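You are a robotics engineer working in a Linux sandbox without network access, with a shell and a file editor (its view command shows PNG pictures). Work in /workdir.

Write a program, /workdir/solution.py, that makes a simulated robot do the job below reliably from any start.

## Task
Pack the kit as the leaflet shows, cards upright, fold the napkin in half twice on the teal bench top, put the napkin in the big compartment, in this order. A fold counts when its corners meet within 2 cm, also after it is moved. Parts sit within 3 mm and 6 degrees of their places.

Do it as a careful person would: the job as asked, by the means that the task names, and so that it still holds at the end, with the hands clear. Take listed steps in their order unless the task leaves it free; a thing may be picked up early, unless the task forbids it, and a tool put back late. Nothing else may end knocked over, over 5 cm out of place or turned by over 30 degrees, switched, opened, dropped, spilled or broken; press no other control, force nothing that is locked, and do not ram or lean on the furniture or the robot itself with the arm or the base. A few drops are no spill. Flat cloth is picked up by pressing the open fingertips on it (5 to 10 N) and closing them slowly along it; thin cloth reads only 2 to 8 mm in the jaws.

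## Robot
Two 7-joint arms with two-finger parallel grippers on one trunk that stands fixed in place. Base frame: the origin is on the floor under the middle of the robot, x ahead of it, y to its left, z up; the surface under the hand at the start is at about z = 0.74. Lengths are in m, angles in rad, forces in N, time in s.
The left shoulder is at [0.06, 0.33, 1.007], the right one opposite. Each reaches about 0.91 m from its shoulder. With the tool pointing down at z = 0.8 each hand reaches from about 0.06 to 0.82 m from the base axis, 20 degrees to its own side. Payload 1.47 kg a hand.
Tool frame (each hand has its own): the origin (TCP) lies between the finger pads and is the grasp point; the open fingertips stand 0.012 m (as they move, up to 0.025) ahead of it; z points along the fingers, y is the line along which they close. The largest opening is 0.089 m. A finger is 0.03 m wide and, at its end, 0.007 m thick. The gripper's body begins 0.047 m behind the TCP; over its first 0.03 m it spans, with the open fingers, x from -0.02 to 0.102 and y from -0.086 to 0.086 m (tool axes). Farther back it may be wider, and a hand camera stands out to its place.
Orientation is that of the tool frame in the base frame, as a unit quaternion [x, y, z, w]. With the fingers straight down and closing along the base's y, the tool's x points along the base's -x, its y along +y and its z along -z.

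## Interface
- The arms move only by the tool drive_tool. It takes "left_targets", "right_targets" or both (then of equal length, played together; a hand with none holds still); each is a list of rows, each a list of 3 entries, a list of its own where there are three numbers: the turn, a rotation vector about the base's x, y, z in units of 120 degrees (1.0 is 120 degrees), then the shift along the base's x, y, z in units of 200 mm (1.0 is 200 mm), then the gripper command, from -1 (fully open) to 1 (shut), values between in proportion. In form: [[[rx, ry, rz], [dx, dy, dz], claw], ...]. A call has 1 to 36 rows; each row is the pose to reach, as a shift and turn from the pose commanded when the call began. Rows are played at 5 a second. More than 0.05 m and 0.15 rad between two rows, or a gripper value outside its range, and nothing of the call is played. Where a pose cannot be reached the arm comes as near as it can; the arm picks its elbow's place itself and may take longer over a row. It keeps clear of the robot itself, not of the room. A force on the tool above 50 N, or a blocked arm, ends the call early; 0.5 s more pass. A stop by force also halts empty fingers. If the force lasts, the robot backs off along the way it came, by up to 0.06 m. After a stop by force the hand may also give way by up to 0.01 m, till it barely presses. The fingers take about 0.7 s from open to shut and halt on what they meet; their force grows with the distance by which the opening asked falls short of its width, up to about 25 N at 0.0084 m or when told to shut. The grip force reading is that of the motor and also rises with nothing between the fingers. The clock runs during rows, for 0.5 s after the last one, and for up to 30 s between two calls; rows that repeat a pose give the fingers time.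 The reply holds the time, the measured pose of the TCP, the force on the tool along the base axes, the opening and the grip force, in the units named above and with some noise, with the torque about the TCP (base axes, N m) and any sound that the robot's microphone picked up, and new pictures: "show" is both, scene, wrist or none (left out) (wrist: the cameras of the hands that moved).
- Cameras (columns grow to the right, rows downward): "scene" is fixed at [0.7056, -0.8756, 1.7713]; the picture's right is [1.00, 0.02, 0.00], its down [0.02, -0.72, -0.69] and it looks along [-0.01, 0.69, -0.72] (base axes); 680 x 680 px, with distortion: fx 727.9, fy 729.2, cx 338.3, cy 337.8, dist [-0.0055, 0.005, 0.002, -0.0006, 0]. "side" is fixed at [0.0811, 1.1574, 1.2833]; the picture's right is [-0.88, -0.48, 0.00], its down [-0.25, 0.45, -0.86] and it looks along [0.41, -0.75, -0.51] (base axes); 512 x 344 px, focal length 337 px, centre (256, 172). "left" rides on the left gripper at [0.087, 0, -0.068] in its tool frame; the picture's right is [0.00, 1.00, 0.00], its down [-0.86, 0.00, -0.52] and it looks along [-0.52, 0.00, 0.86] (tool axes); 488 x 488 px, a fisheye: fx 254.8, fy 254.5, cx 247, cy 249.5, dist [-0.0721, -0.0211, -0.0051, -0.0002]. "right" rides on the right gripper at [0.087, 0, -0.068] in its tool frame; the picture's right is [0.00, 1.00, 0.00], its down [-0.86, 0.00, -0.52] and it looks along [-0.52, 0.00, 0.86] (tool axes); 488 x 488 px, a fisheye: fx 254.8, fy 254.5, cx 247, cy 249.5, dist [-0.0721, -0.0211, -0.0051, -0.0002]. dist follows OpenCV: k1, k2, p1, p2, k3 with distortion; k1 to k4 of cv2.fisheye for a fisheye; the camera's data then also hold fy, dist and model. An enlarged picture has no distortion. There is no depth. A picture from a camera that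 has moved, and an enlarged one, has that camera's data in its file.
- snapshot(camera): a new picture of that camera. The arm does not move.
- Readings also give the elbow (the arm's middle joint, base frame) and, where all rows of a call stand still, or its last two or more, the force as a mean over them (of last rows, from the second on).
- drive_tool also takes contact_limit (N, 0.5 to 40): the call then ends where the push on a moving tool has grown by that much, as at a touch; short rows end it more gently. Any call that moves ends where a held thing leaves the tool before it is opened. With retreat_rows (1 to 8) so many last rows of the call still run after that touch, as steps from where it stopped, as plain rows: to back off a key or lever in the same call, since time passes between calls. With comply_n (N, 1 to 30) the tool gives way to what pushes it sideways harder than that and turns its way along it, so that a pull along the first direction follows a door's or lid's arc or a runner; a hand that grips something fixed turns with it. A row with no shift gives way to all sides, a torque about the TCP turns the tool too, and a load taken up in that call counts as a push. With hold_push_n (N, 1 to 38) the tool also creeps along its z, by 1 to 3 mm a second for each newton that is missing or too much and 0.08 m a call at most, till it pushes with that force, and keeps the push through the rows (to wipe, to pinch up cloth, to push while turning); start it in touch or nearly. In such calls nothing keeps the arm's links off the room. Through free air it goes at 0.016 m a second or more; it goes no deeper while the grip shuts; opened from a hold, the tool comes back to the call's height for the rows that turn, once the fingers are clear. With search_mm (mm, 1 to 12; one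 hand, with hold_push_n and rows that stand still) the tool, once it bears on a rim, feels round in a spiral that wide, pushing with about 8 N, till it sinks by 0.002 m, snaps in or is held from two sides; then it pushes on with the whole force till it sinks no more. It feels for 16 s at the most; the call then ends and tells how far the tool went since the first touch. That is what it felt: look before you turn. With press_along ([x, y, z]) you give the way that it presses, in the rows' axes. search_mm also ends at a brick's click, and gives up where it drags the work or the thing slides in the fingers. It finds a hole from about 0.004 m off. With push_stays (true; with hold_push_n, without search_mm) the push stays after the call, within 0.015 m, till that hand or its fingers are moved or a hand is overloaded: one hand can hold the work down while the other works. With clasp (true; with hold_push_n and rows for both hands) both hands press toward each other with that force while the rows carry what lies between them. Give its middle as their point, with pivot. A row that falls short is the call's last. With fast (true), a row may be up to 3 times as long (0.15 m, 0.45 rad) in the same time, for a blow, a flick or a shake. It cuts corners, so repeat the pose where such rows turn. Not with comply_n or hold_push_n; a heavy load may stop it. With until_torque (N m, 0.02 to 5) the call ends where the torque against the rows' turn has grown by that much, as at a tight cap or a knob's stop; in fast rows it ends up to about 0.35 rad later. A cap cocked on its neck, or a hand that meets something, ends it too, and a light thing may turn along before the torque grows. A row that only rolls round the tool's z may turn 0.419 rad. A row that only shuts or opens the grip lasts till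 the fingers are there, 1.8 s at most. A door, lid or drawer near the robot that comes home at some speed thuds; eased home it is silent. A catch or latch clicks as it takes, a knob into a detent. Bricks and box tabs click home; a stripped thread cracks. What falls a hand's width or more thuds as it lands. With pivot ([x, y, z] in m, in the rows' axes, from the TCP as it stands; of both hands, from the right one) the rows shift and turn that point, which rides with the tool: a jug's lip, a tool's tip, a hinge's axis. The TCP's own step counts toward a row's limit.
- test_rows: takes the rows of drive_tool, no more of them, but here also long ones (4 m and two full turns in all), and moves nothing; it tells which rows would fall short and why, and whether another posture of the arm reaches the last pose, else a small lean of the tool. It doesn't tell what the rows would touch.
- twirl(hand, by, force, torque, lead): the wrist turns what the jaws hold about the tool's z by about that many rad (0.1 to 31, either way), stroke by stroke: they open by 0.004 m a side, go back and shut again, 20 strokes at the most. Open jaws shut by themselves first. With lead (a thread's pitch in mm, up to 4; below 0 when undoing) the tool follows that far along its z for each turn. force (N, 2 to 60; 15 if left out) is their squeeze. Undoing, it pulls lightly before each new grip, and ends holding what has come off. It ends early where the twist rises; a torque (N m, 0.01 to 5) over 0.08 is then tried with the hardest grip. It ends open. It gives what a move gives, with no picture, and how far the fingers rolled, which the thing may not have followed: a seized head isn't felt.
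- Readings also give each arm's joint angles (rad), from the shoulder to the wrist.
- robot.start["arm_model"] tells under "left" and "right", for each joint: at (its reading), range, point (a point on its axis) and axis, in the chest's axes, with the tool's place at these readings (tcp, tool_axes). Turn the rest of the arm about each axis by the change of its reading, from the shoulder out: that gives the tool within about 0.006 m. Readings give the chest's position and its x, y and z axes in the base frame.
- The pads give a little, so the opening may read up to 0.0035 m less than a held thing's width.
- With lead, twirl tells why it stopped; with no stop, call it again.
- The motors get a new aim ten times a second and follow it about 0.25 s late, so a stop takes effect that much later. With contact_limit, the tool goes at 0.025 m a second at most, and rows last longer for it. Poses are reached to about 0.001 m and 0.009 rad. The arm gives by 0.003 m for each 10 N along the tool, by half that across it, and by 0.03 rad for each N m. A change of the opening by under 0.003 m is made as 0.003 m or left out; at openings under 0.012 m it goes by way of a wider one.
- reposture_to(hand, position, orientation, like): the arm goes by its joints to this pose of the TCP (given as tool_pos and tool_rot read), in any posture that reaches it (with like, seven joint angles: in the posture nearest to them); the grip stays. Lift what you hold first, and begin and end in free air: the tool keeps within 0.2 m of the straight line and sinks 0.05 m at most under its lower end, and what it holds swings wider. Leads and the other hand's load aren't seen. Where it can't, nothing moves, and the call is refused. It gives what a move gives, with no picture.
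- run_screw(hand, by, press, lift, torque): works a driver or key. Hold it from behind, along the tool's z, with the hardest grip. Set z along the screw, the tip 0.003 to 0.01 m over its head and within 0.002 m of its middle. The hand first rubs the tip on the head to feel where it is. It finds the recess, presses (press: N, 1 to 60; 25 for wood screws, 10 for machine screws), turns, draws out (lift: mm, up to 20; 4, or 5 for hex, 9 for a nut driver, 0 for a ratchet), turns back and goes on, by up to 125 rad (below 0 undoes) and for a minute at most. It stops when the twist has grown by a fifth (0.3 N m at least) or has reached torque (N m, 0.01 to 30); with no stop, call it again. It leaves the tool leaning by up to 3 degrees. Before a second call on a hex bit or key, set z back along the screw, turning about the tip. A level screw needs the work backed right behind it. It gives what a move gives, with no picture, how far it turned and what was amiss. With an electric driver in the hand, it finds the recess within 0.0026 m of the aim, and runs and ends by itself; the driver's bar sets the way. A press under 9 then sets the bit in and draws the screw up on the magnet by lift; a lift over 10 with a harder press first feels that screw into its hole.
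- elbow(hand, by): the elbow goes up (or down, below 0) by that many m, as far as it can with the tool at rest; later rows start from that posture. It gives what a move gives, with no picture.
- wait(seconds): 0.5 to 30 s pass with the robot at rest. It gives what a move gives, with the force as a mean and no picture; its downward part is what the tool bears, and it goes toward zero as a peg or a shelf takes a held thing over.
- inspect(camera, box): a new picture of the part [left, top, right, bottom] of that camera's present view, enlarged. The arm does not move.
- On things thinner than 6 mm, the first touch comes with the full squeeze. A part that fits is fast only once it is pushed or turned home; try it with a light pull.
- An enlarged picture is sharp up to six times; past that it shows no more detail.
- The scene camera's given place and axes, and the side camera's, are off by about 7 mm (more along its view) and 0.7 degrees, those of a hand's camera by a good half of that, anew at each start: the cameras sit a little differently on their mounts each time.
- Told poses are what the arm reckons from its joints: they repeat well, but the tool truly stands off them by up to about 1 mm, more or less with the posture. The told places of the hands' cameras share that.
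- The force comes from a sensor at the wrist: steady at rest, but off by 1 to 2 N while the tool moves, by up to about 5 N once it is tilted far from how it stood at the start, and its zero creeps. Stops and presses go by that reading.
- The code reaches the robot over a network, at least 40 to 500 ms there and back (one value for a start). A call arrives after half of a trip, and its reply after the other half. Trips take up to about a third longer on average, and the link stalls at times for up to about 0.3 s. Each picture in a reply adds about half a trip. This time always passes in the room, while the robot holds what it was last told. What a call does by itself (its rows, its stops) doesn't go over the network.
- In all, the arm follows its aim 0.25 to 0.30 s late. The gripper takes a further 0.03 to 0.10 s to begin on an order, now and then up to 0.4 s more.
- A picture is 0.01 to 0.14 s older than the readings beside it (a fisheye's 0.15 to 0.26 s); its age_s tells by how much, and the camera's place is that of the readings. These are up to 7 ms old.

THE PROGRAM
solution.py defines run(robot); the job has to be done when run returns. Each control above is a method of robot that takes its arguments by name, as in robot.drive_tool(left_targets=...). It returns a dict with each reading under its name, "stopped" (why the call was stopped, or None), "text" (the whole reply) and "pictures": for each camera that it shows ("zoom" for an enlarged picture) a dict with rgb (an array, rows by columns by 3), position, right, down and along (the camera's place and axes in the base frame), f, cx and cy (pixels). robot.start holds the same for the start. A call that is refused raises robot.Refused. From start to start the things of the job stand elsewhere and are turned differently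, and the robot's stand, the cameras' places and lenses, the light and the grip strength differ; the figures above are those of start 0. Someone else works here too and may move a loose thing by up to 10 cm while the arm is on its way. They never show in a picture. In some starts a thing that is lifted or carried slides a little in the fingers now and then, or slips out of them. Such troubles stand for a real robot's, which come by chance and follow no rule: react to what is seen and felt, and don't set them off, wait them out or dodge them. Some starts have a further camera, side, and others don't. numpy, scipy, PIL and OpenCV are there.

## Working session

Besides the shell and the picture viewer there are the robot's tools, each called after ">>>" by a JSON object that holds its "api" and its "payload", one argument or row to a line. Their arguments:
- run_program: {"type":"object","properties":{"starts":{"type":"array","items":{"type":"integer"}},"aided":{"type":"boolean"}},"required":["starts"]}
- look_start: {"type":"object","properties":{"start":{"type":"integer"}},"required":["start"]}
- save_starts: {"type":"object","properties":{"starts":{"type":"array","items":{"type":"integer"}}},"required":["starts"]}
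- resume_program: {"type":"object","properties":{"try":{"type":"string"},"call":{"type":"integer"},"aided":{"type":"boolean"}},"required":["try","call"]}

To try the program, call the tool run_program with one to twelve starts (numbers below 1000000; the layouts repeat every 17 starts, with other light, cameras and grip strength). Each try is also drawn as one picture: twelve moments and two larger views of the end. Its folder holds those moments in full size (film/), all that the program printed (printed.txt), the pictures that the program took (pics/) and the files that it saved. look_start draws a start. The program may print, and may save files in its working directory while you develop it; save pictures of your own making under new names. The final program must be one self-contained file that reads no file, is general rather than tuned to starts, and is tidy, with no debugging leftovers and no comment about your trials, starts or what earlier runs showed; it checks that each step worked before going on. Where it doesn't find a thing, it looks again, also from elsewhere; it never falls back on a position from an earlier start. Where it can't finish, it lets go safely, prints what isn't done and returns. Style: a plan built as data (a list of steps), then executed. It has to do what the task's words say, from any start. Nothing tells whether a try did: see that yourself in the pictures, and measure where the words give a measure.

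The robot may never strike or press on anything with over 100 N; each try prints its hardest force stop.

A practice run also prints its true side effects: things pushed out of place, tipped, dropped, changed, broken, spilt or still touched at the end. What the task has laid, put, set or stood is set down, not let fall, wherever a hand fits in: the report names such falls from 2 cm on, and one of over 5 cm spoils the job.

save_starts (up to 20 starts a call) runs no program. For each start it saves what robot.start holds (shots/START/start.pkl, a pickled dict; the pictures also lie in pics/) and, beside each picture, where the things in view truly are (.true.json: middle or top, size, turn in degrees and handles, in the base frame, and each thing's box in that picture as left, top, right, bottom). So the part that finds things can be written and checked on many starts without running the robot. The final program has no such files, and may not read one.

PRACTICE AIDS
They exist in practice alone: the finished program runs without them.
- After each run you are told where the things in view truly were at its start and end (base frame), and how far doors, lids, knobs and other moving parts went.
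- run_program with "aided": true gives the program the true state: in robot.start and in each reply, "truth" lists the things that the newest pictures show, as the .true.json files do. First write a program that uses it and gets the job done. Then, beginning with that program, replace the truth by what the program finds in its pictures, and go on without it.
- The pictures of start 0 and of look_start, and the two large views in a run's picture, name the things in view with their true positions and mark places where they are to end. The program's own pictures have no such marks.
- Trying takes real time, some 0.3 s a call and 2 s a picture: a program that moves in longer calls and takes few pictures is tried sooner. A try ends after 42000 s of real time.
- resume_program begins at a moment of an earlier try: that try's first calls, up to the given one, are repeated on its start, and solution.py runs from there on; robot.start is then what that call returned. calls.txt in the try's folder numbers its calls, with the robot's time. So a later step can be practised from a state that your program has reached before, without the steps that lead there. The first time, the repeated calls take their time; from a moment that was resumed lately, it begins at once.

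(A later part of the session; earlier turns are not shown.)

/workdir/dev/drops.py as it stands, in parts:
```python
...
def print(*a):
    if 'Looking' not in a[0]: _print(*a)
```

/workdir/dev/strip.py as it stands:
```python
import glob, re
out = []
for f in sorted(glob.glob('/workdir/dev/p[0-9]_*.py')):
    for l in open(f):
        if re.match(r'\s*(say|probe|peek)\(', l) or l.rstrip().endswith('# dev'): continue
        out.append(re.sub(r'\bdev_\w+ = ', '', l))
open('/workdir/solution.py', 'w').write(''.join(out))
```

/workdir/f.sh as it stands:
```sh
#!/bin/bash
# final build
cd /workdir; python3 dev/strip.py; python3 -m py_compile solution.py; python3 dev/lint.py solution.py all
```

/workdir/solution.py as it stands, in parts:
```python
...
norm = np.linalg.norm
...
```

```bash
cd /workdir && sed 's/  */ /g; s/: the force on the tool changed by as much as was asked; the commanded pose now li\?//' runs/134_start158/said.txt | cut -c1-160 | tail -n +22 | head -60; ./f.sh; diff bak/final_122.py solution.py
```

```text
 36 true-placed [0.2,-0.1,-0.1] tilt 90
 36 STOP 1 stopped in row 4 (right hand) play<play<move<take<advance<attempt
 36 NO GRIP stopped in row 4 (right hand)es on the row's line, as far along as the tool got 0.07
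 44 survey [] ['dill jar']
 47 pre None [2.2,-1.1,0.9] 2.70 1.55
 47 true-placed [0.6,-0.3,-0.3] tilt 90
 47 shove [-79.6,-8.0,0.0] l w12+4 sw69 t0 r0 j79,0,55,69
 47 STOP 1 stopped in row 10 (left hand) play<play<move<shove<pack<carry_out
 47 shoved None [-77.8,-7.7,-1.7]
 50 pre None [0.5,0.6,-3.3] 0.57 1.66
 50 true-placed [0.7,-0.3,-0.2] tilt 90
 50 dill jar 13.23 r w30+8 sw-9 t-18 r5 j142,-2,48,11 | r w30+4 sw64 t-20 r-0 j100,-14,56,-49 -0.05
 53 pre None [0.3,0.1,-0.1] 0.38 1.61
 53 true-placed [0.6,-0.3,-0.1] tilt 90
 53 STOP 1 stopped in row 4 (right hand) play<play<move<take<advance<attempt
 53 grip -0.0003 [0.0,-0.0,0.0] 1.00 -0.34
 53 STOP 1 stopped in row 8 (right hand) play<play<move<move<sink<set_down
 53 dill jar 5.04 r w30+8 sw66 t55 r-0 j119,54,39,-134 | r w30+4 sw-26 t-35 r0 j57,8,98,21 -0.06
 56 pre None [1.3,-0.0,-0.1] 1.58 1.42
 56 true-placed [0.4,0.5,-0.3] tilt 90
 56 grip -0.0010 [-0.0,0.0,0.0] 1.00 -0.05
 56 STOP 1 stopped in row 8 (right hand) play<play<move<move<sink<set_down
 56 dill jar 0.13 r w30+8 sw4 t15 r0 j126,2,19,-5 | r w30+4 sw3 t15 r0 j81,1,37,-4 0.09
 57 pre None [-1.4,0.9,-0.0] 0.0000 1.57
 57 true-placed [0.1,-0.1,0.0] tilt 0
 58 grip -0.0003 [-0.6,-0.4,-0.1] 0.98 -0.10
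 58 STOP 1 stopped in row 3 (right hand): the held thing left the tool; the commanded pose is now the measured one play<play<move<travel<carry<insert
 59 sits [0.6,0.6,0.0] 0.46
 60 sits [0.7,0.3,0.0] 0.44
 61 sits [0.7,0.2,0.0] 0.43
 61 rival 1.23
 69 survey [] ['dill jar']
 69 dill jar 4.80 r w30+8 sw33 t17 r-18 j71,16,59,-52 | r w30+4 sw4 t-20 r0 j85,-1,76,-3 -0.06
 72 pre None [4.4,5.0,66.8] 144.64 1.09
 72 true-placed [6.7,2.6,4.0] tilt 31
 72 dill jar inf
 75 pre None [-3.1,1.3,-3.8] 15.67 1.19
 75 true-placed [2.0,1.0,-1.6] tilt 31
 75 TROUBLE the dill jar cannot be packed
 76 UNWIND right True [-96.0,26.0,114.0,120.0,-27.0,65.0,7.0] [7.0,-9.0,1.0,122.0,1.0,60.0,-15.0]
unused: []
long lines: []
767c767
<     the places where a close look did not find it.
---
>     the places where a close look did not find it. Its misses are the grips that have failed in a row.
773c773
<         self.pose, self.packed, self.absent = None, False, []
---
>         self.pose, self.packed, self.absent, self.misses = None, False, [], 0
1191c1191,1194
<     """The shifts by which the part can slide without running into anything, those that give it most room first."""
---
>     """The shifts by which the part can slide without running into anything, those that give it most room first.
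> 
>     A container may graze what it lies against.
>     """
1193c1196,1197
<     offsets = room.near(part.pose).points - points[:, None]
---
>     core = points if part.rest else part.pose(part.cloud * [0.8, 0.8, 1])
>     offsets = room.near(part.pose).points - core[:, None]
1545c1549
<             part.pose += shift
---
>             part.pose, part.misses = part.pose + shift, 0
1641a1646
>         part.misses = 0 if hold else part.misses + 1
1679c1684
<             move = self.plan(part)
---
>             move = self.plan(part) if part.pose.stands or part.misses < 2 else None
2113c2118
<             if fan.spread < limit or fan.upper_behind:
---
>             if fan.spread < limit or fan.upper_behind or norm(fan.hind - fan.top) < 0.008:
2115c2120
<             way = 0.54 * fan.frame.R @ unit(max(fan.hind - fan.top, fan.hind - fan.left, key=norm))
---
>             way = 0.54 * fan.frame.R @ unit(fan.hind - fan.top)
```

```bash
cd /workdir && cp solution.py bak/final_135.py && mkdir -p bak/d135 && cp dev/p[0-9]_*.py bak/d135/
```

```text
(no output)
```

>>> {"api": "run_program", "payload": {
  "starts": [181,182,183,184,185]
}}

```text
start 181: the program ran to its end; ended at 991 s after 564 calls; force stops 0; side effects: none; picture: runs/135_start181/film.png
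truly, at the start (base frame, m): gift box middle [0.576, -0.142, 0.758], turned -85.0 degrees; dill seed jar middle [0.677, -0.525, 0.773], turned -157.0 degrees; mustard seed jar middle [0.644, -0.418, 0.773], turned -173.0 degrees; chilli flake jar middle [0.866, -0.337, 0.773], turned 50.0 degrees; peppercorn jar middle [0.528, -0.514, 0.773], turned -112.0 degrees; garlic bulb middle [0.704, -0.415, 0.766], turned -147.0 degrees; salt pot middle [0.507, -0.441, 0.769], turned 86.0 degrees; vinegar bottle middle [0.365, -0.49, 0.793], turned 17.0 degrees; wooden tamper middle [0.354, -0.382, 0.785], turned -50.0 degrees; box divider middle [0.55, -0.344, 0.767], turned -1.0 degrees; gift card middle [0.72, -0.345, 0.773], turned -1.0 degrees; kit price ticket middle [0.855, -0.428, 0.769], turned -71.0 degrees; napkin middle [0.594, 0.24, 0.742], its own corners [[0.439, 0.393, 0.741], [0.442, 0.087, 0.741], [0.749, 0.084, 0.741], [0.745, 0.399, 0.741]], 92% lying open; teal bench top top [0.613, -0.01, 0.74], turned -90.0 degrees; big compartment top [0.52, -0.147, 0.746], turned -85.0 degrees; divider rack middle [0.605, -0.345, 0.748], turned -1.0 degrees
truly, at the end (base frame, m): gift box middle [0.576, -0.142, 0.758], turned -85.0 degrees; dill seed jar middle [0.658, -0.055, 0.779], turned -112.0 degrees; mustard seed jar middle [0.663, -0.108, 0.779], turned -138.0 degrees; chilli flake jar middle [0.667, -0.16, 0.779], turned 105.0 degrees; peppercorn jar middle [0.672, -0.214, 0.779], turned -77.0 degrees; garlic bulb middle [0.713, -0.051, 0.772], turned -176.0 degrees; salt pot middle [0.718, -0.104, 0.775], turned 121.0 degrees; vinegar bottle middle [0.722, -0.155, 0.799], turned 62.0 degrees; wooden tamper middle [0.727, -0.208, 0.791], turned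 5.0 degrees; box divider middle [0.631, -0.137, 0.769], turned 95.0 degrees; gift card middle [0.4, -0.123, 0.773], turned 95.0 degrees; kit price ticket middle [0.408, -0.215, 0.769], turned -85.0 degrees; napkin middle [0.515, -0.141, 0.752], its own corners [[0.426, -0.084, 0.747], [0.432, -0.08, 0.749], [0.437, -0.077, 0.748], [0.425, -0.087, 0.747]], 23% lying open; teal bench top top [0.613, -0.01, 0.74], turned -90.0 degrees; big compartment top [0.52, -0.147, 0.746], turned -85.0 degrees; cup tread middle [0.488, -0.91, 0.746], turned -90.0 degrees
The kit is packed, and the napkin lies folded in the big compartment.

start 182: the program ran to its end; ended at 1037 s after 634 calls; force stops 0; side effects: none; picture: runs/135_start182/film.png
truly, at the start (base frame, m): gift box middle [0.631, -0.054, 0.758], turned -89.0 degrees; dill seed jar middle [0.807, -0.435, 0.773], turned -137.0 degrees; mustard seed jar middle [0.908, -0.223, 0.773], turned 74.0 degrees; chilli flake jar middle [0.334, -0.267, 0.773], turned 25.0 degrees; peppercorn jar middle [0.466, -0.315, 0.773], turned -101.0 degrees; garlic bulb middle [0.705, -0.31, 0.766], turned 104.0 degrees; salt pot middle [0.536, -0.286, 0.769], turned 152.0 degrees; vinegar bottle middle [0.376, -0.092, 0.793], turned -84.0 degrees; wooden tamper middle [0.669, -0.374, 0.785], turned 114.0 degrees; box divider middle [0.573, -0.215, 0.767], turned 0.0 degrees; gift card middle [0.743, -0.214, 0.773], turned 0.0 degrees; kit price ticket middle [0.845, -0.301, 0.769], turned -64.0 degrees; napkin middle [0.639, 0.336, 0.742], its own corners [[0.456, 0.455, 0.741], [0.521, 0.155, 0.741], [0.823, 0.214, 0.741], [0.756, 0.522, 0.741]], 92% lying open; teal bench top top [0.613, 0.09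, 0.74], turned -90.0 degrees; big compartment top [0.575, -0.054, 0.746], turned -89.0 degrees; cup tread middle [0.488, -0.81, 0.746], turned -90.0 degrees
truly, at the end (base frame, m): gift box middle [0.632, -0.053, 0.758], turned -89.0 degrees; dill seed jar middle [0.719, 0.028, 0.779], turned -96.0 degrees; mustard seed jar middle [0.72, -0.026, 0.779], turned 35.0 degrees; chilli flake jar middle [0.72, -0.079, 0.779], turned 46.0 degrees; peppercorn jar middle [0.721, -0.132, 0.779], turned -90.0 degrees; garlic bulb middle [0.774, 0.028, 0.772], turned 153.0 degrees; salt pot middle [0.775, -0.026, 0.775], turned 143.0 degrees; vinegar bottle middle [0.777, -0.078, 0.799], turned -23.0 degrees; wooden tamper middle [0.777, -0.13, 0.791], turned 145.0 degrees; box divider middle [0.687, -0.052, 0.769], turned 91.0 degrees; gift card middle [0.46, -0.021, 0.773], turned 91.0 degrees; kit price ticket middle [0.46, -0.113, 0.769], turned -89.0 degrees; napkin middle [0.558, -0.057, 0.751], its own corners [[0.496, 0.028, 0.747], [0.487, 0.018, 0.748], [0.479, 0.002, 0.749], [0.484, 0.021, 0.747]], 23% lying open; teal bench top top [0.613, 0.09, 0.74], turned -90.0 degrees; big compartment top [0.576, -0.054, 0.746], turned -89.0 degrees; cup tread middle [0.488, -0.81, 0.746], turned -90.0 degrees
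Stopped: the corners of the napkin do not meet. Not done: see that it lies folded in the compartment.

start 183: the program ran to its end; ended at 845 s after 560 calls; force stops 0; side effects: none; picture: runs/135_start183/film.png
truly, at the start (base frame, m): gift box middle [0.539, -0.045, 0.758], turned -94.0 degrees; dill seed jar middle [0.846, -0.418, 0.773], turned -64.0 degrees; mustard seed jar middle [0.859, -0.278, 0.773], turned 66.0 degrees; chilli flake jar middle [0.42, -0.447, 0.773], turned 81.0 degrees; peppercorn jar middle [0.653, -0.426, 0.773], turned 119.0 degrees; garlic bulb middle [0.432, -0.336, 0.766], turned 50.0 degrees; salt pot middle [0.341, -0.279, 0.769], turned -44.0 degrees; vinegar bottle middle [0.591, -0.415, 0.793], turned -179.0 degrees; wooden tamper middle [0.747, -0.411, 0.785], turned 158.0 degrees; box divider middle [0.546, -0.238, 0.767], turned 6.0 degrees; gift card middle [0.715, -0.22, 0.773], turned 6.0 degrees; kit price ticket middle [0.669, -0.351, 0.769], turned -52.0 degrees; napkin middle [0.547, 0.282, 0.742], its own corners [[0.361, 0.395, 0.741], [0.434, 0.098, 0.741], [0.734, 0.166, 0.741], [0.658, 0.471, 0.741]], 92% lying open; teal bench top top [0.613, 0.09, 0.74], turned -90.0 degrees; big compartment top [0.483, -0.041, 0.746], turned -94.0 degrees; cup tread middle [0.488, -0.81, 0.746], turned -90.0 degrees
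truly, at the end (base frame, m): gift box middle [0.54, -0.044, 0.758], turned -93.0 degrees; dill seed jar middle [0.633, 0.03, 0.779], turned -37.0 degrees; mustard seed jar middle [0.63, -0.023, 0.779], turned 73.0 degrees; chilli flake jar middle [0.627, -0.075, 0.779], turned 128.0 degrees; peppercorn jar middle [0.624, -0.129, 0.779], turned 146.0 degrees; garlic bulb middle [0.688, 0.026, 0.772], turned 103.0 degrees; salt pot middle [0.685, -0.027, 0.775], turned -6.0 degrees; vinegar bottle middle [0.682, -0.08, 0.799], turned -142.0 degrees; wooden tamper middle [0.678, -0.131, 0.791], turned -165.0 degrees; box divider middle [0.594, -0.047, 0.769], turned 87.0 degrees; gift card middle [0.37, 0.002, 0.773], turned 87.0 degrees; kit price ticket middle [0.363, -0.091, 0.769], turned -93.0 degrees; napkin middle [0.484, -0.039, 0.753], its own corners [[0.421, 0.045, 0.747], [0.427, 0.043, 0.749], [0.432, 0.045, 0.749], [0.421, 0.043, 0.748]], 22% lying open; teal bench top top [0.613, 0.09, 0.74], turned -90.0 degrees; big compartment top [0.484, -0.041, 0.746], turned -93.0 degrees; cup tread middle [0.488, -0.81, 0.746], turned -90.0 degrees
The kit is packed, and the napkin lies folded in the big compartment.

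start 184: the program ran to its end; ended at 1028 s after 626 calls; force stops 0; side effects: none; picture: runs/135_start184/film.png
truly, at the start (base frame, m): gift box middle [0.596, -0.058, 0.758], turned -92.0 degrees; dill seed jar middle [0.568, -0.393, 0.773], turned 87.0 degrees; mustard seed jar middle [0.349, -0.262, 0.773], turned 153.0 degrees; chilli flake jar middle [0.718, -0.356, 0.773], turned -125.0 degrees; peppercorn jar middle [0.459, -0.272, 0.773], turned 100.0 degrees; garlic bulb middle [0.634, -0.376, 0.766], turned -5.0 degrees; salt pot middle [0.63, -0.299, 0.769], turned -148.0 degrees; vinegar bottle middle [0.804, -0.395, 0.793], turned -172.0 degrees; wooden tamper middle [0.383, -0.347, 0.785], turned -41.0 degrees; box divider middle [0.573, -0.215, 0.767], turned 0.0 degrees; gift card middle [0.743, -0.214, 0.773], turned 0.0 degrees; kit price ticket middle [0.859, -0.208, 0.769], turned -95.0 degrees; napkin middle [0.635, 0.311, 0.742], its own corners [[0.459, 0.44, 0.741], [0.507, 0.137, 0.741], [0.812, 0.179, 0.741], [0.762, 0.49, 0.741]], 93% lying open; teal bench top top [0.613, 0.09, 0.74], turned -90.0 degrees; big compartment top [0.54, -0.056, 0.746], turned -92.0 degrees; divider rack middle [0.628, -0.215, 0.748], turned 0.0 degrees
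truly, at the end (base frame, m): gift box middle [0.596, -0.058, 0.758], turned -92.0 degrees; dill seed jar middle [0.687, 0.019, 0.779], turned 145.0 degrees; mustard seed jar middle [0.685, -0.035, 0.779], turned 141.0 degrees; chilli flake jar middle [0.684, -0.088, 0.779], turned -107.0 degrees; peppercorn jar middle [0.681, -0.141, 0.779], turned 107.0 degrees; garlic bulb middle [0.742, 0.017, 0.772], turned -43.0 degrees; salt pot middle [0.742, -0.036, 0.775], turned -131.0 degrees; vinegar bottle middle [0.739, -0.09, 0.799], turned -144.0 degrees; wooden tamper middle [0.738, -0.142, 0.791], turned -3.0 degrees; box divider middle [0.651, -0.06, 0.769], turned 88.0 degrees; gift card middle [0.423, -0.015, 0.773], turned 88.0 degrees; kit price ticket middle [0.42, -0.11, 0.769], turned -92.0 degrees; napkin middle [0.515, -0.051, 0.75], its own corners [[0.446, 0.028, 0.747], [0.443, 0.024, 0.749], [0.454, 0.032, 0.749], [0.442, 0.024, 0.747]], 23% lying open; teal bench top top [0.613, 0.09, 0.74], turned -90.0 degrees; big compartment top [0.54, -0.056, 0.746], turned -92.0 degrees; cup tread middle [0.488, -0.81, 0.746], turned -90.0 degrees
The kit is packed, and the napkin lies folded in the big compartment.

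start 185: the program ran to its end; ended at 921 s after 602 calls; force stops 0; side effects: none; picture: runs/135_start185/film.png
truly, at the start (base frame, m): gift box middle [0.616, -0.059, 0.758], turned -90.0 degrees; dill seed jar middle [0.904, -0.138, 0.773], turned -79.0 degrees; mustard seed jar middle [0.374, -0.208, 0.773], turned -154.0 degrees; chilli flake jar middle [0.464, -0.326, 0.773], turned -51.0 degrees; peppercorn jar middle [0.669, -0.356, 0.773], turned 107.0 degrees; garlic bulb middle [0.55, -0.31, 0.766], turned -27.0 degrees; salt pot middle [0.635, -0.285, 0.769], turned 35.0 degrees; vinegar bottle middle [0.533, -0.427, 0.793], turned -173.0 degrees; wooden tamper middle [0.32, -0.292, 0.785], turned 84.0 degrees; box divider middle [0.544, -0.213, 0.767], turned -1.0 degrees; gift card middle [0.714, -0.215, 0.773], turned -1.0 degrees; kit price ticket middle [0.731, -0.381, 0.769], turned -96.0 degrees; napkin middle [0.559, 0.305, 0.742], its own corners [[0.377, 0.425, 0.741], [0.44, 0.125, 0.741], [0.742, 0.182, 0.741], [0.677, 0.49, 0.741]], 93% lying open; teal bench top top [0.613, 0.09, 0.74], turned -90.0 degrees; big compartment top [0.56, -0.058, 0.746], turned -90.0 degrees; divider rack middle [0.599, -0.213, 0.748], turned -1.0 degrees
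truly, at the end (base frame, m): gift box middle [0.616, -0.058, 0.758], turned -90.0 degrees; dill seed jar middle [0.705, 0.021, 0.779], turned -101.0 degrees; mustard seed jar middle [0.704, -0.033, 0.779], turned -85.0 degrees; chilli flake jar middle [0.704, -0.085, 0.779], turned -42.0 degrees; peppercorn jar middle [0.704, -0.139, 0.779], turned 117.0 degrees; garlic bulb middle [0.76, 0.02, 0.772], turned -22.0 degrees; salt pot middle [0.759, -0.033, 0.775], turned 56.0 degrees; vinegar bottle middle [0.759, -0.087, 0.799], turned -146.0 degrees; wooden tamper middle [0.759, -0.139, 0.791], turned 114.0 degrees; box divider middle [0.67, -0.059, 0.769], turned 90.0 degrees; gift card middle [0.444, -0.021, 0.773], turned 90.0 degrees; kit price ticket middle [0.441, -0.115, 0.769], turned -90.0 degrees; napkin middle [0.553, -0.049, 0.75], its own corners [[0.473, 0.021, 0.747], [0.479, 0.023, 0.748], [0.485, 0.026, 0.748], [0.472, 0.019, 0.747]], 24% lying open; teal bench top top [0.613, 0.09, 0.74], turned -90.0 degrees; big compartment top [0.56, -0.058, 0.746], turned -90.0 degrees; cup tread middle [0.488, -0.81, 0.746], turned -90.0 degrees
The kit is packed, and the napkin lies folded in the big compartment.
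```

```bash
cd /workdir && rm /tmp/m1.png; python3 dev/nf.py 135_start182; cat dev/nf.py | head -40; grep -n "def fold_second" -A85 solution.py | cut -c1-135; grep -v drive_tool runs/135_start182/calls.txt | awk '$1>440{printf "%s:%s ",$1,substr($4,1,3)}'
```

```text
# replays Fan on the pictures of unaided runs
import sys, glob, json, numpy as np, cv2
from PIL import Image
src = ''.join(open(f).read() for f in sorted(glob.glob('/workdir/dev/p[0-9]_*.py'))); say = lambda *a: None; exec(src)
I = lambda v: str((np.array(v) * 1000).round().astype(int).tolist()).replace(' ', '')
def load(f):
    d = json.load(open(f[:-3] + 'json')); d['rgb'] = np.array(Image.open(f).convert('RGB')); v = View(d)
    R = v.eye.R @ np.array([[0, 1, 0], [-0.857, 0, -0.516], [-0.516, 0, 0.857]]); v.tcp = Pose(v.eye.p - R @ EYE, R); v.wide = v; return v
ims = []
for run in sys.argv[1:]:
    F = sorted(glob.glob(f'/workdir/runs/{run}/pics/*.png'), key=lambda f: int(f.split('/')[-1].split('_')[0])); kinds = ''.join(f.split('_')[-1][0] for f in F); pat = None; level = 0
    k0 = len(kinds[:kinds.rindex('l' * 7)].rstrip('l'))
    for k in range(k0, len(F)):
        v = load(F[k])
        if pat is None:
            c = find_cloth(v)
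            if c and c.sides(0).min() > 0.28: pat = c.patch(np.pi / 2, v)[1][..., 0]; wd = c.sides(0).mean() * 1.03 * 0.485
        if kinds[k] == 'z' and kinds[k - 1] == 'l':
            v.wide = load(F[k - 1]); cl = find_cloth(v.wide, 0.004); fan = Fan(cl, v, pat, wd); f = fan.frame; m = (fan.hind + fan.left) / 2
            x, y = np.meshgrid(m[0] + np.arange(-25, 45, 1 / 4) * MM, m[1] - np.arange(-25, 45, 1 / 4) * MM)
            im = sample(v.rgb, v.project(f(np.dstack([x, y, 0 * x + cl.height])))).astype(np.uint8).copy(); P = lambda q: (int((q[0] - m[0] + .025) * 4000), int((m[1] - q[1] + .025) * 4000))
            for q in (fan.hind, fan.left): cv2.circle(im, P(q), 3, (0, 255, 0), 1)
            cv2.circle(im, P(fan.top), 5, (0, 0, 255), 1); cv2.putText(im, run[-3:] + ':' + F[k].split('/')[-1].split('_')[0] + ' ' + 'LU'[int(fan.upper_behind)] + I(fan.spread) + I((np.array([fan.hind, fan.left]) - fan.top)[:, :2]), (2, 12), 0, 0.45, (255, 255, 0), 1); ims.append(im)
ims += [ims[0] * 0] * (-len(ims) % 5)
Image.fromarray(np.vstack([np.hstack(ims[i:i + 5]) for i in range(0, len(ims), 5)])).save('/tmp/m1.png')
2080:    def fold_second(self):
2081-        """Lifts the strip by its middle, and lays it down as a square."""
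2082-        rig, half, along = self.rig, self.cloth.sides(rad(120))[1].mean() / 2, self.cloth.facing(rad(30)).R[:, 0]
2083-        right, left = self.cloth.line(rad(120), 0.5, 0.018)
2084-        self.touch_down(self.spots_across(right + LEAD[1] * along, left + LEAD[0] * along), WIDE, 2)
2085-        gathered = pinch_middle(rig, along)
2086-        crease = upright([0.485 - self.wall / 4, self.wall + 0.115, BENCH + 0.006], np.pi / 2)
2087-        way = -crease.R[:, 1]
2088-        hang_and_lay(rig, half - gathered + 0.008, crease, way, (rad(35), rad(30)), crease.p[0] - 0.315)
2089-        let_go(rig, way, 0.085, 0.04)
2090-        self.see(crease.p, 0.28)
2091-
2092-    def loose_corners(self):
2093-        return Fan(self.cloth, self.hand.look(self.cloth.outline, pad=12), self.pattern, 0.485 * self.size)
2094-
2095-    def tighten(self, allowed):
2096-        """Draws the top layer's corner out toward the others by a small pleat, while it falls short of them."""
2097-        hand = self.rig.left
2098-        for limit in (allowed, max(allowed, 0.016), 0.018):
2099-            fan = self.loose_corners()
2100-            short, aside = fan.top[0] - fan.hind[0], fan.left[1] - fan.top[1]
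2101-            if short < 0.008 or norm(fan.top - fan.hind) < max(limit, min(fan.spread - 0.003, 0.018)):
2102-                break
2103-            self.touch_down({hand: (fan.frame(fan.top + [0.04, -0.02, 0]), fan.frame.yaw + np.pi / 2, 0.0)}, 0.026, 3)
2104-            force = pinch([hand], 0.026, 4.5)
2105-            if force:
2106-                way = fan.frame.R @ [-1, np.clip(aside / short - 0.6, -0.5, 0.1), 0]
2107-                pulled = hand.pose + min(short - 0.004, 0.012) * way
2108-                hand.move(hand.pose + 0.004 * UP, pulled + 0.004 * UP, pulled + -0.004 * UP, pace=0.005)
2109-                stroke([hand], 0, 0.026, force)
2110-            hand.move(hand.pose + 0.04 * UP)
2111-            self.see(fan.frame.p, 0.28)
2112-
2113-    def even_halves(self, allowed):
2114-        """Works the upper half's corner out toward the lower one's, by gathering and spreading a ripple on the move."""
2115-        hand = self.rig.left
2116-        for limit in np.linspace(allowed, 0.019, 6):
2117-            fan = self.loose_corners()
2118-            if fan.spread < limit or fan.upper_behind or norm(fan.hind - fan.top) < 0.008:
2119-                break
2120-            way = 0.54 * fan.frame.R @ unit(fan.hind - fan.top)
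2121-            self.touch_down({hand: (fan.frame(fan.top + [0.041, -0.015, 0]), fan.frame.yaw + np.pi / 2, 0.0)}, 0.04, 2)
2122-            stroke([hand], 0.04, 0.016, 6, -way)
2123-            stroke([hand], 0.016, 0.04, 6, way)
2124-            hand.move(hand.pose + 0.04 * UP)
2125-            self.see(fan.frame.p, 0.28)
2126-
2127-    def stow(self):
2128-        """Lifts the napkin by a tall pleat, stands that in the box, and spreads it."""
2129-        self.confirm(0, (0.5, 0.5))
2130-        rig, box = self.rig, self.packer.box
2131-        shares = 1 - (0.04 + WIDE / 2) / self.cloth.sides(np.pi / 2)[1, ::-1, None]
2132-        self.touch_down(self.spots_across(*self.cloth.line(np.pi / 2, shares, 0.02)), WIDE, 4)
2133-        way = -pair_frame(rig).R[:, 1]
2134-        poses = {hand: hand.pose + ((0.078 - WIDE) / 2 * way + (fingertip(0.078) - fingertip(WIDE)) * UP)
2135-                 for hand in rig.hands}
2136-        gather(rig.hands, WIDE, 0.018, 12, way)
2137-        rig.move({hand: [hand.pose + 0.015 * UP] for hand in poses})
2138-        open_toward(rig, way, 0.078)
2139-        rig.move({hand: [pose + 0.015 * UP, pose] for hand, pose in poses.items()})
2140-        gather(rig.hands, 0.078, 0, 7, way)
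2141-        frame = pair_frame(rig)
2142-        landing = [box @ Pose([x, 0, FLOOR + z], turn([0, rad(lean), 0]) @ turn([0, 0, np.pi / 2]))
2143-                   for x, z, lean in LANDING]
2144-        grips = {hand: frame.inv() @ hand.pose for hand in rig.hands}
2145-        carry_cloth(rig, grips, frame, [frame.at_height(landing[0].p[2]), *landing], 0.018)
2146-        open_toward(rig, -box.R[:, 0], 0.018)
2147-        stroke(rig.hands, 0.018, 0.085, 3, -box.R[:, 0])
2148-        self.level = FLOOR
2149-
2150-    def smooth(self):
2151-        """Draws the napkin out flat in the box by its hems."""
2152-        rig, box, back = self.rig, self.packer.box, -self.packer.box.R[:, 0]
2153-        poses = {hand: hand.pose + (0.05 * back + (0.006 + fingertip(0) - fingertip(0.085)) * UP) for hand in rig.hands}
2154-        rig.move({hand: [hand.pose + 0.045 * UP, pose + 0.03 * UP] for hand, pose in poses.items()}, pace=0.02)
2155-        rig.grip(rig.hands, 0.0135)
2156-        rig.move({hand: [pose] for hand, pose in poses.items()}, pace=0.02)
2157-        paths = {hand: [pose] * 6 + between(pose, [pose + 0.038 * back], 0.008) for hand, pose in poses.items()}
2158-        rig.play(paths, {}, hold_push_n=3, press_along=[0, 0, -1])
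2159-        rig.move({hand: [hand.arm.eased(hand.pose + 0.1 * UP)] for hand in rig.hands})
2160-        self.see(box(BAY), 0.28)
2161-
2162-    def confirm_stowed(self):
2163-        box = self.packer.box
2164-        reach = abs(box.inv()(self.cloth.outline) - BAY)[:, :2].max()
2165-        if reach > 0.115 or self.cloth.sides(box.yaw).min() < 0.3 * self.size:
448:sna 473:sna 486:sna 492:sna 494:sna 496:sna 501:sna 503:sna 521:sna 522:ins 523:ins 528:sna 543:sna 572:sna 573:ins 579:sna 589:sna 590:ins 596:sna 606:sna 607:ins 608:ins 614:sna 626:sna 627:ins 628:ins 
```

View /tmp/m1.png

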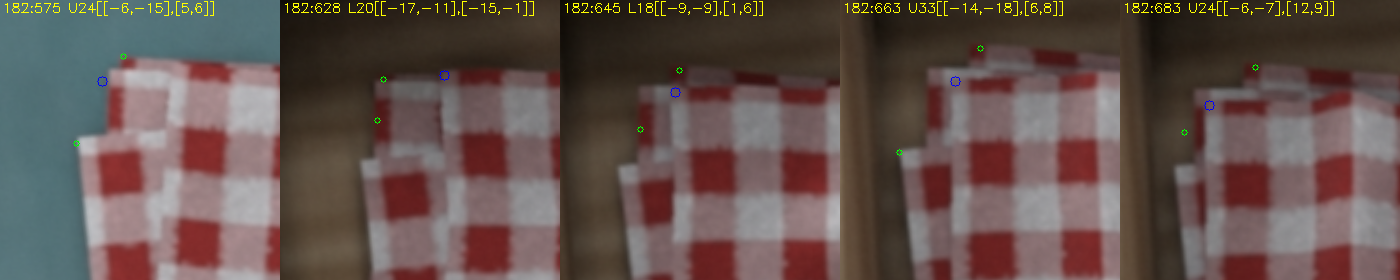

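>>> {"api": "run_program", "payload": {
  "starts": [186,187,188,189,190]
}}

```text
start 186: the program ran to its end; ended at 1050 s after 572 calls; force stops 0; side effects: none; picture: runs/136_start186/film.png
truly, at the start (base frame, m): gift box middle [0.621, -0.134, 0.758], turned -94.0 degrees; dill seed jar middle [0.443, -0.386, 0.773], turned 58.0 degrees; mustard seed jar middle [0.481, -0.544, 0.773], turned 55.0 degrees; chilli flake jar middle [0.851, -0.415, 0.773], turned 173.0 degrees; peppercorn jar middle [0.49, -0.447, 0.773], turned 52.0 degrees; garlic bulb middle [0.681, -0.391, 0.766], turned 88.0 degrees; salt pot middle [0.313, -0.372, 0.769], turned 44.0 degrees; vinegar bottle middle [0.824, -0.316, 0.793], turned -100.0 degrees; wooden tamper middle [0.642, -0.473, 0.785], turned 61.0 degrees; box divider middle [0.528, -0.31, 0.767], turned 1.0 degrees; gift card middle [0.698, -0.305, 0.773], turned 1.0 degrees; kit price ticket middle [0.743, -0.399, 0.769], turned -82.0 degrees; napkin middle [0.617, 0.219, 0.742], its own corners [[0.451, 0.359, 0.741], [0.478, 0.054, 0.741], [0.784, 0.075, 0.741], [0.756, 0.389, 0.741]], 93% lying open; teal bench top top [0.613, -0.01, 0.74], turned -90.0 degrees; big compartment top [0.565, -0.13, 0.746], turned -94.0 degrees; divider rack middle [0.583, -0.308, 0.748], turned 1.0 degrees
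truly, at the end (base frame, m): gift box middle [0.621, -0.134, 0.758], turned -94.0 degrees; dill seed jar middle [0.713, -0.06, 0.779], turned 84.0 degrees; mustard seed jar middle [0.711, -0.113, 0.779], turned 102.0 degrees; chilli flake jar middle [0.707, -0.165, 0.779], turned -141.0 degrees; peppercorn jar middle [0.704, -0.219, 0.779], turned 78.0 degrees; garlic bulb middle [0.769, -0.064, 0.772], turned 112.0 degrees; salt pot middle [0.766, -0.117, 0.775], turned 110.0 degrees; vinegar bottle middle [0.763, -0.169, 0.799], turned -84.0 degrees; wooden tamper middle [0.759, -0.222, 0.791], turned 97.0 degrees; box divider middle [0.675, -0.137, 0.769], turned 86.0 degrees; gift card middle [0.449, -0.086, 0.773], turned 86.0 degrees; kit price ticket middle [0.444, -0.18, 0.769], turned -94.0 degrees; napkin middle [0.562, -0.123, 0.751], its own corners [[0.491, -0.052, 0.747], [0.496, -0.043, 0.749], [0.49, -0.044, 0.748], [0.489, -0.053, 0.747]], 24% lying open; teal bench top top [0.613, -0.01, 0.74], turned -90.0 degrees; big compartment top [0.565, -0.13, 0.746], turned -94.0 degrees; cup tread middle [0.488, -0.91, 0.746], turned -90.0 degrees
The kit is packed, and the napkin lies folded in the big compartment.

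start 187: the program ran to its end; ended at 1241 s after 701 calls; force stops 0; side effects: none; picture: runs/136_start187/film.png
truly, at the start (base frame, m): gift box middle [0.646, 0.064, 0.758], turned -89.0 degrees; dill seed jar middle [0.852, -0.324, 0.773], turned 113.0 degrees; mustard seed jar middle [0.646, -0.213, 0.773], turned -30.0 degrees; chilli flake jar middle [0.744, -0.319, 0.773], turned -59.0 degrees; peppercorn jar middle [0.513, -0.295, 0.773], turned 111.0 degrees; garlic bulb middle [0.748, -0.182, 0.766], turned 120.0 degrees; salt pot middle [0.579, -0.267, 0.769], turned -10.0 degrees; vinegar bottle middle [0.74, -0.253, 0.793], turned 151.0 degrees; wooden tamper middle [0.379, -0.115, 0.785], turned -33.0 degrees; box divider middle [0.63, -0.123, 0.767], turned 0.0 degrees; gift card middle [0.8, -0.122, 0.773], turned 0.0 degrees; kit price ticket middle [0.899, -0.119, 0.769], turned -76.0 degrees; napkin middle [0.617, 0.405, 0.742], its own corners [[0.417, 0.49, 0.741], [0.532, 0.207, 0.741], [0.819, 0.317, 0.741], [0.699, 0.609, 0.741]], 93% lying open; teal bench top top [0.663, 0.19, 0.74], turned -90.0 degrees; big compartment top [0.59, 0.063, 0.746], turned -89.0 degrees; cup tread middle [0.538, -0.71, 0.746], turned -90.0 degrees
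truly, at the end (base frame, m): gift box middle [0.646, 0.063, 0.758], turned -89.0 degrees; dill seed jar middle [0.733, 0.143, 0.779], turned 125.0 degrees; mustard seed jar middle [0.734, 0.09, 0.779], turned -50.0 degrees; chilli flake jar middle [0.735, 0.038, 0.779], turned 111.0 degrees; peppercorn jar middle [0.736, -0.015, 0.779], turned 112.0 degrees; garlic bulb middle [0.788, 0.144, 0.772], turned 147.0 degrees; salt pot middle [0.789, 0.091, 0.775], turned -9.0 degrees; vinegar bottle middle [0.791, 0.038, 0.799], turned 142.0 degrees; wooden tamper middle [0.792, -0.015, 0.791], turned -72.0 degrees; box divider middle [0.702, 0.063, 0.769], turned 91.0 degrees; gift card middle [0.473, 0.096, 0.773], turned 91.0 degrees; kit price ticket middle [0.474, 0.002, 0.769], turned -89.0 degrees; napkin middle [0.575, 0.066, 0.751], its own corners [[0.505, 0.138, 0.747], [0.511, 0.145, 0.749], [0.502, 0.141, 0.748], [0.501, 0.134, 0.747]], 23% lying open; teal bench top top [0.663, 0.19, 0.74], turned -90.0 degrees; big compartment top [0.59, 0.062, 0.746], turned -89.0 degrees; cup tread middle [0.538, -0.71, 0.746], turned -90.0 degrees
Looking again: the chilli jar slipped out of the fingers.
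The kit is packed, and the napkin lies folded in the big compartment.

start 188: the program ran to its end; ended at 948 s after 630 calls; force stops 0; side effects: none; picture: runs/136_start188/film.png
truly, at the start (base frame, m): gift box middle [0.61, -0.001, 0.758], turned -91.0 degrees; dill seed jar middle [0.83, -0.345, 0.773], turned 126.0 degrees; mustard seed jar middle [0.333, -0.166, 0.773], turned 85.0 degrees; chilli flake jar middle [0.607, -0.228, 0.773], turned -103.0 degrees; peppercorn jar middle [0.505, -0.236, 0.773], turned 97.0 degrees; garlic bulb middle [0.425, -0.362, 0.766], turned -34.0 degrees; salt pot middle [0.545, -0.326, 0.769], turned -143.0 degrees; vinegar bottle middle [0.655, -0.311, 0.793], turned 87.0 degrees; wooden tamper middle [0.759, -0.345, 0.785], turned -44.0 degrees; box divider middle [0.639, -0.154, 0.767], turned 0.0 degrees; gift card middle [0.809, -0.154, 0.773], turned 0.0 degrees; kit price ticket middle [0.71, -0.23, 0.769], turned -117.0 degrees; napkin middle [0.607, 0.375, 0.742], its own corners [[0.41, 0.469, 0.741], [0.513, 0.181, 0.741], [0.805, 0.278, 0.741], [0.699, 0.575, 0.741]], 92% lying open; teal bench top top [0.613, 0.14, 0.74], turned -90.0 degrees; big compartment top [0.554, -0.001, 0.746], turned -91.0 degrees; cup tread middle [0.488, -0.76, 0.746], turned -90.0 degrees
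truly, at the end (base frame, m): gift box middle [0.611, -0.002, 0.758], turned -91.0 degrees; dill seed jar middle [0.7, 0.077, 0.779], turned 155.0 degrees; mustard seed jar middle [0.7, 0.023, 0.779], turned 145.0 degrees; chilli flake jar middle [0.699, -0.03, 0.779], turned -84.0 degrees; peppercorn jar middle [0.697, -0.084, 0.779], turned 96.0 degrees; garlic bulb middle [0.756, 0.076, 0.772], turned 28.0 degrees; salt pot middle [0.755, 0.022, 0.775], turned -114.0 degrees; vinegar bottle middle [0.755, -0.03, 0.799], turned 106.0 degrees; wooden tamper middle [0.753, -0.083, 0.791], turned -15.0 degrees; box divider middle [0.666, -0.002, 0.769], turned 89.0 degrees; gift card middle [0.437, 0.036, 0.773], turned 89.0 degrees; kit price ticket middle [0.437, -0.057, 0.769], turned -91.0 degrees; napkin middle [0.544, 0.001, 0.751], its own corners [[0.486, 0.087, 0.747], [0.471, 0.079, 0.749], [0.481, 0.081, 0.749], [0.47, 0.081, 0.747]], 23% lying open; teal bench top top [0.613, 0.14, 0.74], turned -90.0 degrees; big compartment top [0.555, -0.001, 0.746], turned -91.0 degrees; cup tread middle [0.488, -0.76, 0.746], turned -90.0 degrees
The kit is packed, and the napkin lies folded in the big compartment.

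start 189: the program ran to its end; ended at 904 s after 584 calls; force stops 0; side effects: none; picture: runs/136_start189/film.png
truly, at the start (base frame, m): gift box middle [0.568, 0.052, 0.758], turned -92.0 degrees; dill seed jar middle [0.302, -0.126, 0.773], turned 165.0 degrees; mustard seed jar middle [0.623, -0.242, 0.773], turned 55.0 degrees; chilli flake jar middle [0.612, -0.331, 0.773], turned 174.0 degrees; peppercorn jar middle [0.555, -0.254, 0.773], turned 91.0 degrees; garlic bulb middle [0.38, -0.127, 0.766], turned 72.0 degrees; salt pot middle [0.54, -0.164, 0.769], turned -179.0 degrees; vinegar bottle middle [0.884, -0.172, 0.793], turned -49.0 degrees; wooden tamper middle [0.701, -0.195, 0.785], turned 160.0 degrees; box divider middle [0.595, -0.109, 0.767], turned -1.0 degrees; gift card middle [0.765, -0.112, 0.773], turned -1.0 degrees; kit price ticket middle [0.794, -0.246, 0.769], turned -89.0 degrees; napkin middle [0.586, 0.447, 0.742], its own corners [[0.391, 0.543, 0.741], [0.49, 0.254, 0.741], [0.783, 0.348, 0.741], [0.68, 0.645, 0.741]], 93% lying open; teal bench top top [0.613, 0.19, 0.74], turned -90.0 degrees; big compartment top [0.512, 0.054, 0.746], turned -92.0 degrees; divider rack middle [0.65, -0.11, 0.748], turned -1.0 degrees
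truly, at the end (base frame, m): gift box middle [0.568, 0.052, 0.758], turned -92.0 degrees; dill seed jar middle [0.659, 0.126, 0.779], turned -138.0 degrees; mustard seed jar middle [0.657, 0.075, 0.779], turned 82.0 degrees; chilli flake jar middle [0.656, 0.021, 0.779], turned -159.0 degrees; peppercorn jar middle [0.654, -0.031, 0.779], turned 109.0 degrees; garlic bulb middle [0.714, 0.126, 0.772], turned 105.0 degrees; salt pot middle [0.713, 0.072, 0.775], turned -152.0 degrees; vinegar bottle middle [0.711, 0.019, 0.799], turned -62.0 degrees; wooden tamper middle [0.709, -0.035, 0.791], turned 177.0 degrees; box divider middle [0.624, 0.049, 0.769], turned 88.0 degrees; gift card middle [0.396, 0.094, 0.773], turned 88.0 degrees; kit price ticket middle [0.394, 0.001, 0.769], turned -92.0 degrees; napkin middle [0.5, 0.06, 0.751], its own corners [[0.425, 0.135, 0.747], [0.435, 0.137, 0.75], [0.435, 0.136, 0.749], [0.425, 0.136, 0.748]], 24% lying open; teal bench top top [0.613, 0.19, 0.74], turned -90.0 degrees; big compartment top [0.512, 0.054, 0.746], turned -92.0 degrees; cup tread middle [0.488, -0.71, 0.746], turned -90.0 degrees
The kit is packed, and the napkin lies folded in the big compartment.

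start 190: the program ran to its end; ended at 1369 s after 890 calls; force stops 0; side effects: none; picture: runs/136_start190/film.png
truly, at the start (base frame, m): gift box middle [0.51, -0.079, 0.758], turned -89.0 degrees; dill seed jar middle [0.599, -0.325, 0.773], turned 15.0 degrees; mustard seed jar middle [0.759, -0.476, 0.773], turned -62.0 degrees; chilli flake jar middle [0.596, -0.38, 0.773], turned 160.0 degrees; peppercorn jar middle [0.459, -0.283, 0.773], turned -54.0 degrees; garlic bulb middle [0.688, -0.356, 0.766], turned -167.0 degrees; salt pot middle [0.444, -0.487, 0.769], turned 60.0 degrees; vinegar bottle middle [0.577, -0.496, 0.793], turned 111.0 degrees; wooden tamper middle [0.905, -0.324, 0.785], turned 159.0 degrees; box divider middle [0.629, -0.26, 0.767], turned 1.0 degrees; gift card middle [0.799, -0.258, 0.773], turned 1.0 degrees; kit price ticket middle [0.759, -0.338, 0.769], turned -105.0 degrees; napkin middle [0.637, 0.262, 0.742], its own corners [[0.471, 0.403, 0.741], [0.497, 0.098, 0.741], [0.803, 0.117, 0.741], [0.777, 0.431, 0.741]], 93% lying open; teal bench top top [0.613, 0.04, 0.74], turned -90.0 degrees; big compartment top [0.454, -0.081, 0.746], turned -89.0 degrees; cup tread middle [0.488, -0.86, 0.746], turned -90.0 degrees
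truly, at the end (base frame, m): gift box middle [0.51, -0.079, 0.758], turned -89.0 degrees; dill seed jar middle [0.597, 0.002, 0.779], turned 86.0 degrees; mustard seed jar middle [0.598, -0.052, 0.779], turned -10.0 degrees; chilli flake jar middle [0.599, -0.105, 0.779], turned -169.0 degrees; peppercorn jar middle [0.6, -0.158, 0.779], turned -43.0 degrees; garlic bulb middle [0.652, 0.003, 0.772], turned -167.0 degrees; salt pot middle [0.654, -0.05, 0.775], turned 102.0 degrees; vinegar bottle middle [0.655, -0.104, 0.799], turned 151.0 degrees; wooden tamper middle [0.657, -0.156, 0.791], turned -140.0 degrees; box divider middle [0.566, -0.078, 0.769], turned 91.0 degrees; gift card middle [0.335, -0.048, 0.773], turned -89.0 degrees; kit price ticket middle [0.339, -0.141, 0.769], turned -89.0 degrees; napkin middle [0.437, -0.078, 0.751], its own corners [[0.365, -0.007, 0.747], [0.36, -0.008, 0.75], [0.365, -0.002, 0.748], [0.365, -0.009, 0.747]], 23% lying open; teal bench top top [0.613, 0.04, 0.74], turned -90.0 degrees; big compartment top [0.454, -0.08, 0.746], turned -89.0 degrees; cup tread middle [0.488, -0.86, 0.746], turned -90.0 degrees
Looking again: the gift card slipped out of the fingers.
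Looking again: the gift card slipped out of the fingers.
The kit is packed, and the napkin lies folded in the big compartment.
```

```bash
cd /workdir && cmp solution.py runs/136_start190/solution.py && cmp solution.py bak/final_135.py && echo "on disk = tested" && python3 dev/lint.py solution.py all; grep -c -i -E "truth|open\(|pickle|say\(|peek|# dev" solution.py; python3 - <<'E'
import numpy as np, solution as S
from itertools import combinations
# box x,y,turn | garlic salt vinegar tamper dill mustard chilli pepper divider card ticket | corners   (mm)
D={181:"576 -142 -85 713 -51 718 -104 722 -155 727 -208 658 -55 663 -108 667 -160 672 -214 631 -137 400 -123 408 -215 426 -84 432 -80 437 -77 425 -87",
182:"632 -53 -89 774 28 775 -26 777 -78 777 -130 719 28 720 -26 720 -79 721 -132 687 -52 460 -21 460 -113 496 28 487 18 479 2 484 21",
183:"540 -44 -93 688 26 685 -27 682 -80 678 -131 633 30 630 -23 627 -75 624 -129 594 -47 370 2 363 -91 421 45 427 43 432 45 421 43",
184:"596 -58 -92 742 17 742 -36 739 -90 738 -142 687 19 685 -35 684 -88 681 -141 651 -60 423 -15 420 -110 446 28 443 24 454 32 442 24",
185:"616 -58 -90 760 20 759 -33 759 -87 759 -139 705 21 704 -33 704 -85 704 -139 670 -59 444 -21 441 -115 473 21 479 23 485 26 472 19",
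186:"621 -134 -94 769 -64 766 -117 763 -169 759 -222 713 -60 711 -113 707 -165 704 -219 675 -137 449 -86 444 -180 491 -52 496 -43 490 -44 489 -53",
187:"646 63 -89 788 144 789 91 791 38 792 -15 733 143 734 90 735 38 736 -15 702 63 473 96 474 2 505 138 511 145 502 141 501 134",
188:"611 -2 -91 756 76 755 22 755 -30 753 -83 700 77 700 23 699 -30 697 -84 666 -2 437 36 437 -57 486 87 471 79 481 81 470 81",
189:"568 52 -92 714 126 713 72 711 19 709 -35 659 126 657 75 656 21 654 -31 624 49 396 94 394 1 425 135 435 137 435 136 425 136",
190:"510 -79 -89 652 3 654 -50 655 -104 657 -156 597 2 598 -52 599 -105 600 -158 566 -78 335 -48 339 -141 365 -7 360 -8 365 -2 365 -9"}
G=1e3*np.array([h[:2] for h in S.HOLES]+[(S.GUIDE_LINE,0)]+[(S.SLOT_LINE,s[0]) for s in S.SLOTS])
for k,s in D.items():
    v=np.array(s.split(),float);a=np.radians(v[2]+90);R=np.array([[np.cos(a),-np.sin(a)],[np.sin(a),np.cos(a)]]);p=v[3:].reshape(-1,2)
    print(k,'worst part',np.linalg.norm((p[:11]-v[:2])@R-G,axis=1).max().round(1),'corners',round(max(np.linalg.norm(u-w) for u,w in combinations(p[11:],2)),1))
E
```

```text
on disk = tested
unused: []
long lines: []
0
181 worst part 1.8 corners 15.6
182 worst part 2.1 corners 31.1
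183 worst part 2.1 corners 11.2
184 worst part 1.8 corners 14.4
185 worst part 2.8 corners 14.8
186 worst part 2.0 corners 12.2
187 worst part 1.3 corners 14.9
188 worst part 2.0 corners 17.1
189 worst part 2.5 corners 10.2
190 worst part 2.4 corners 7.8
```

View /workdir/runs/136_start190/film.png

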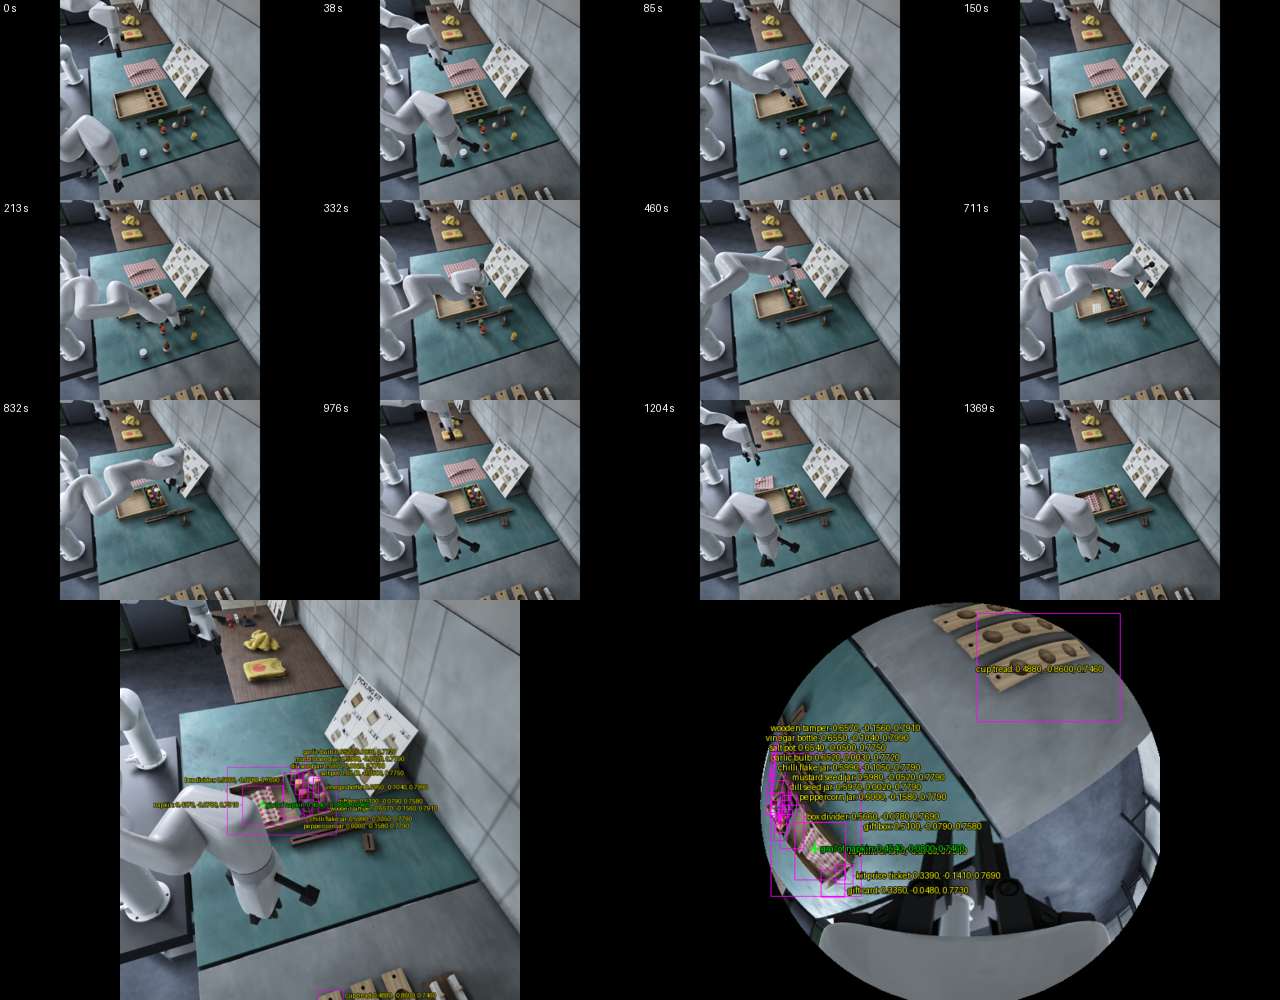

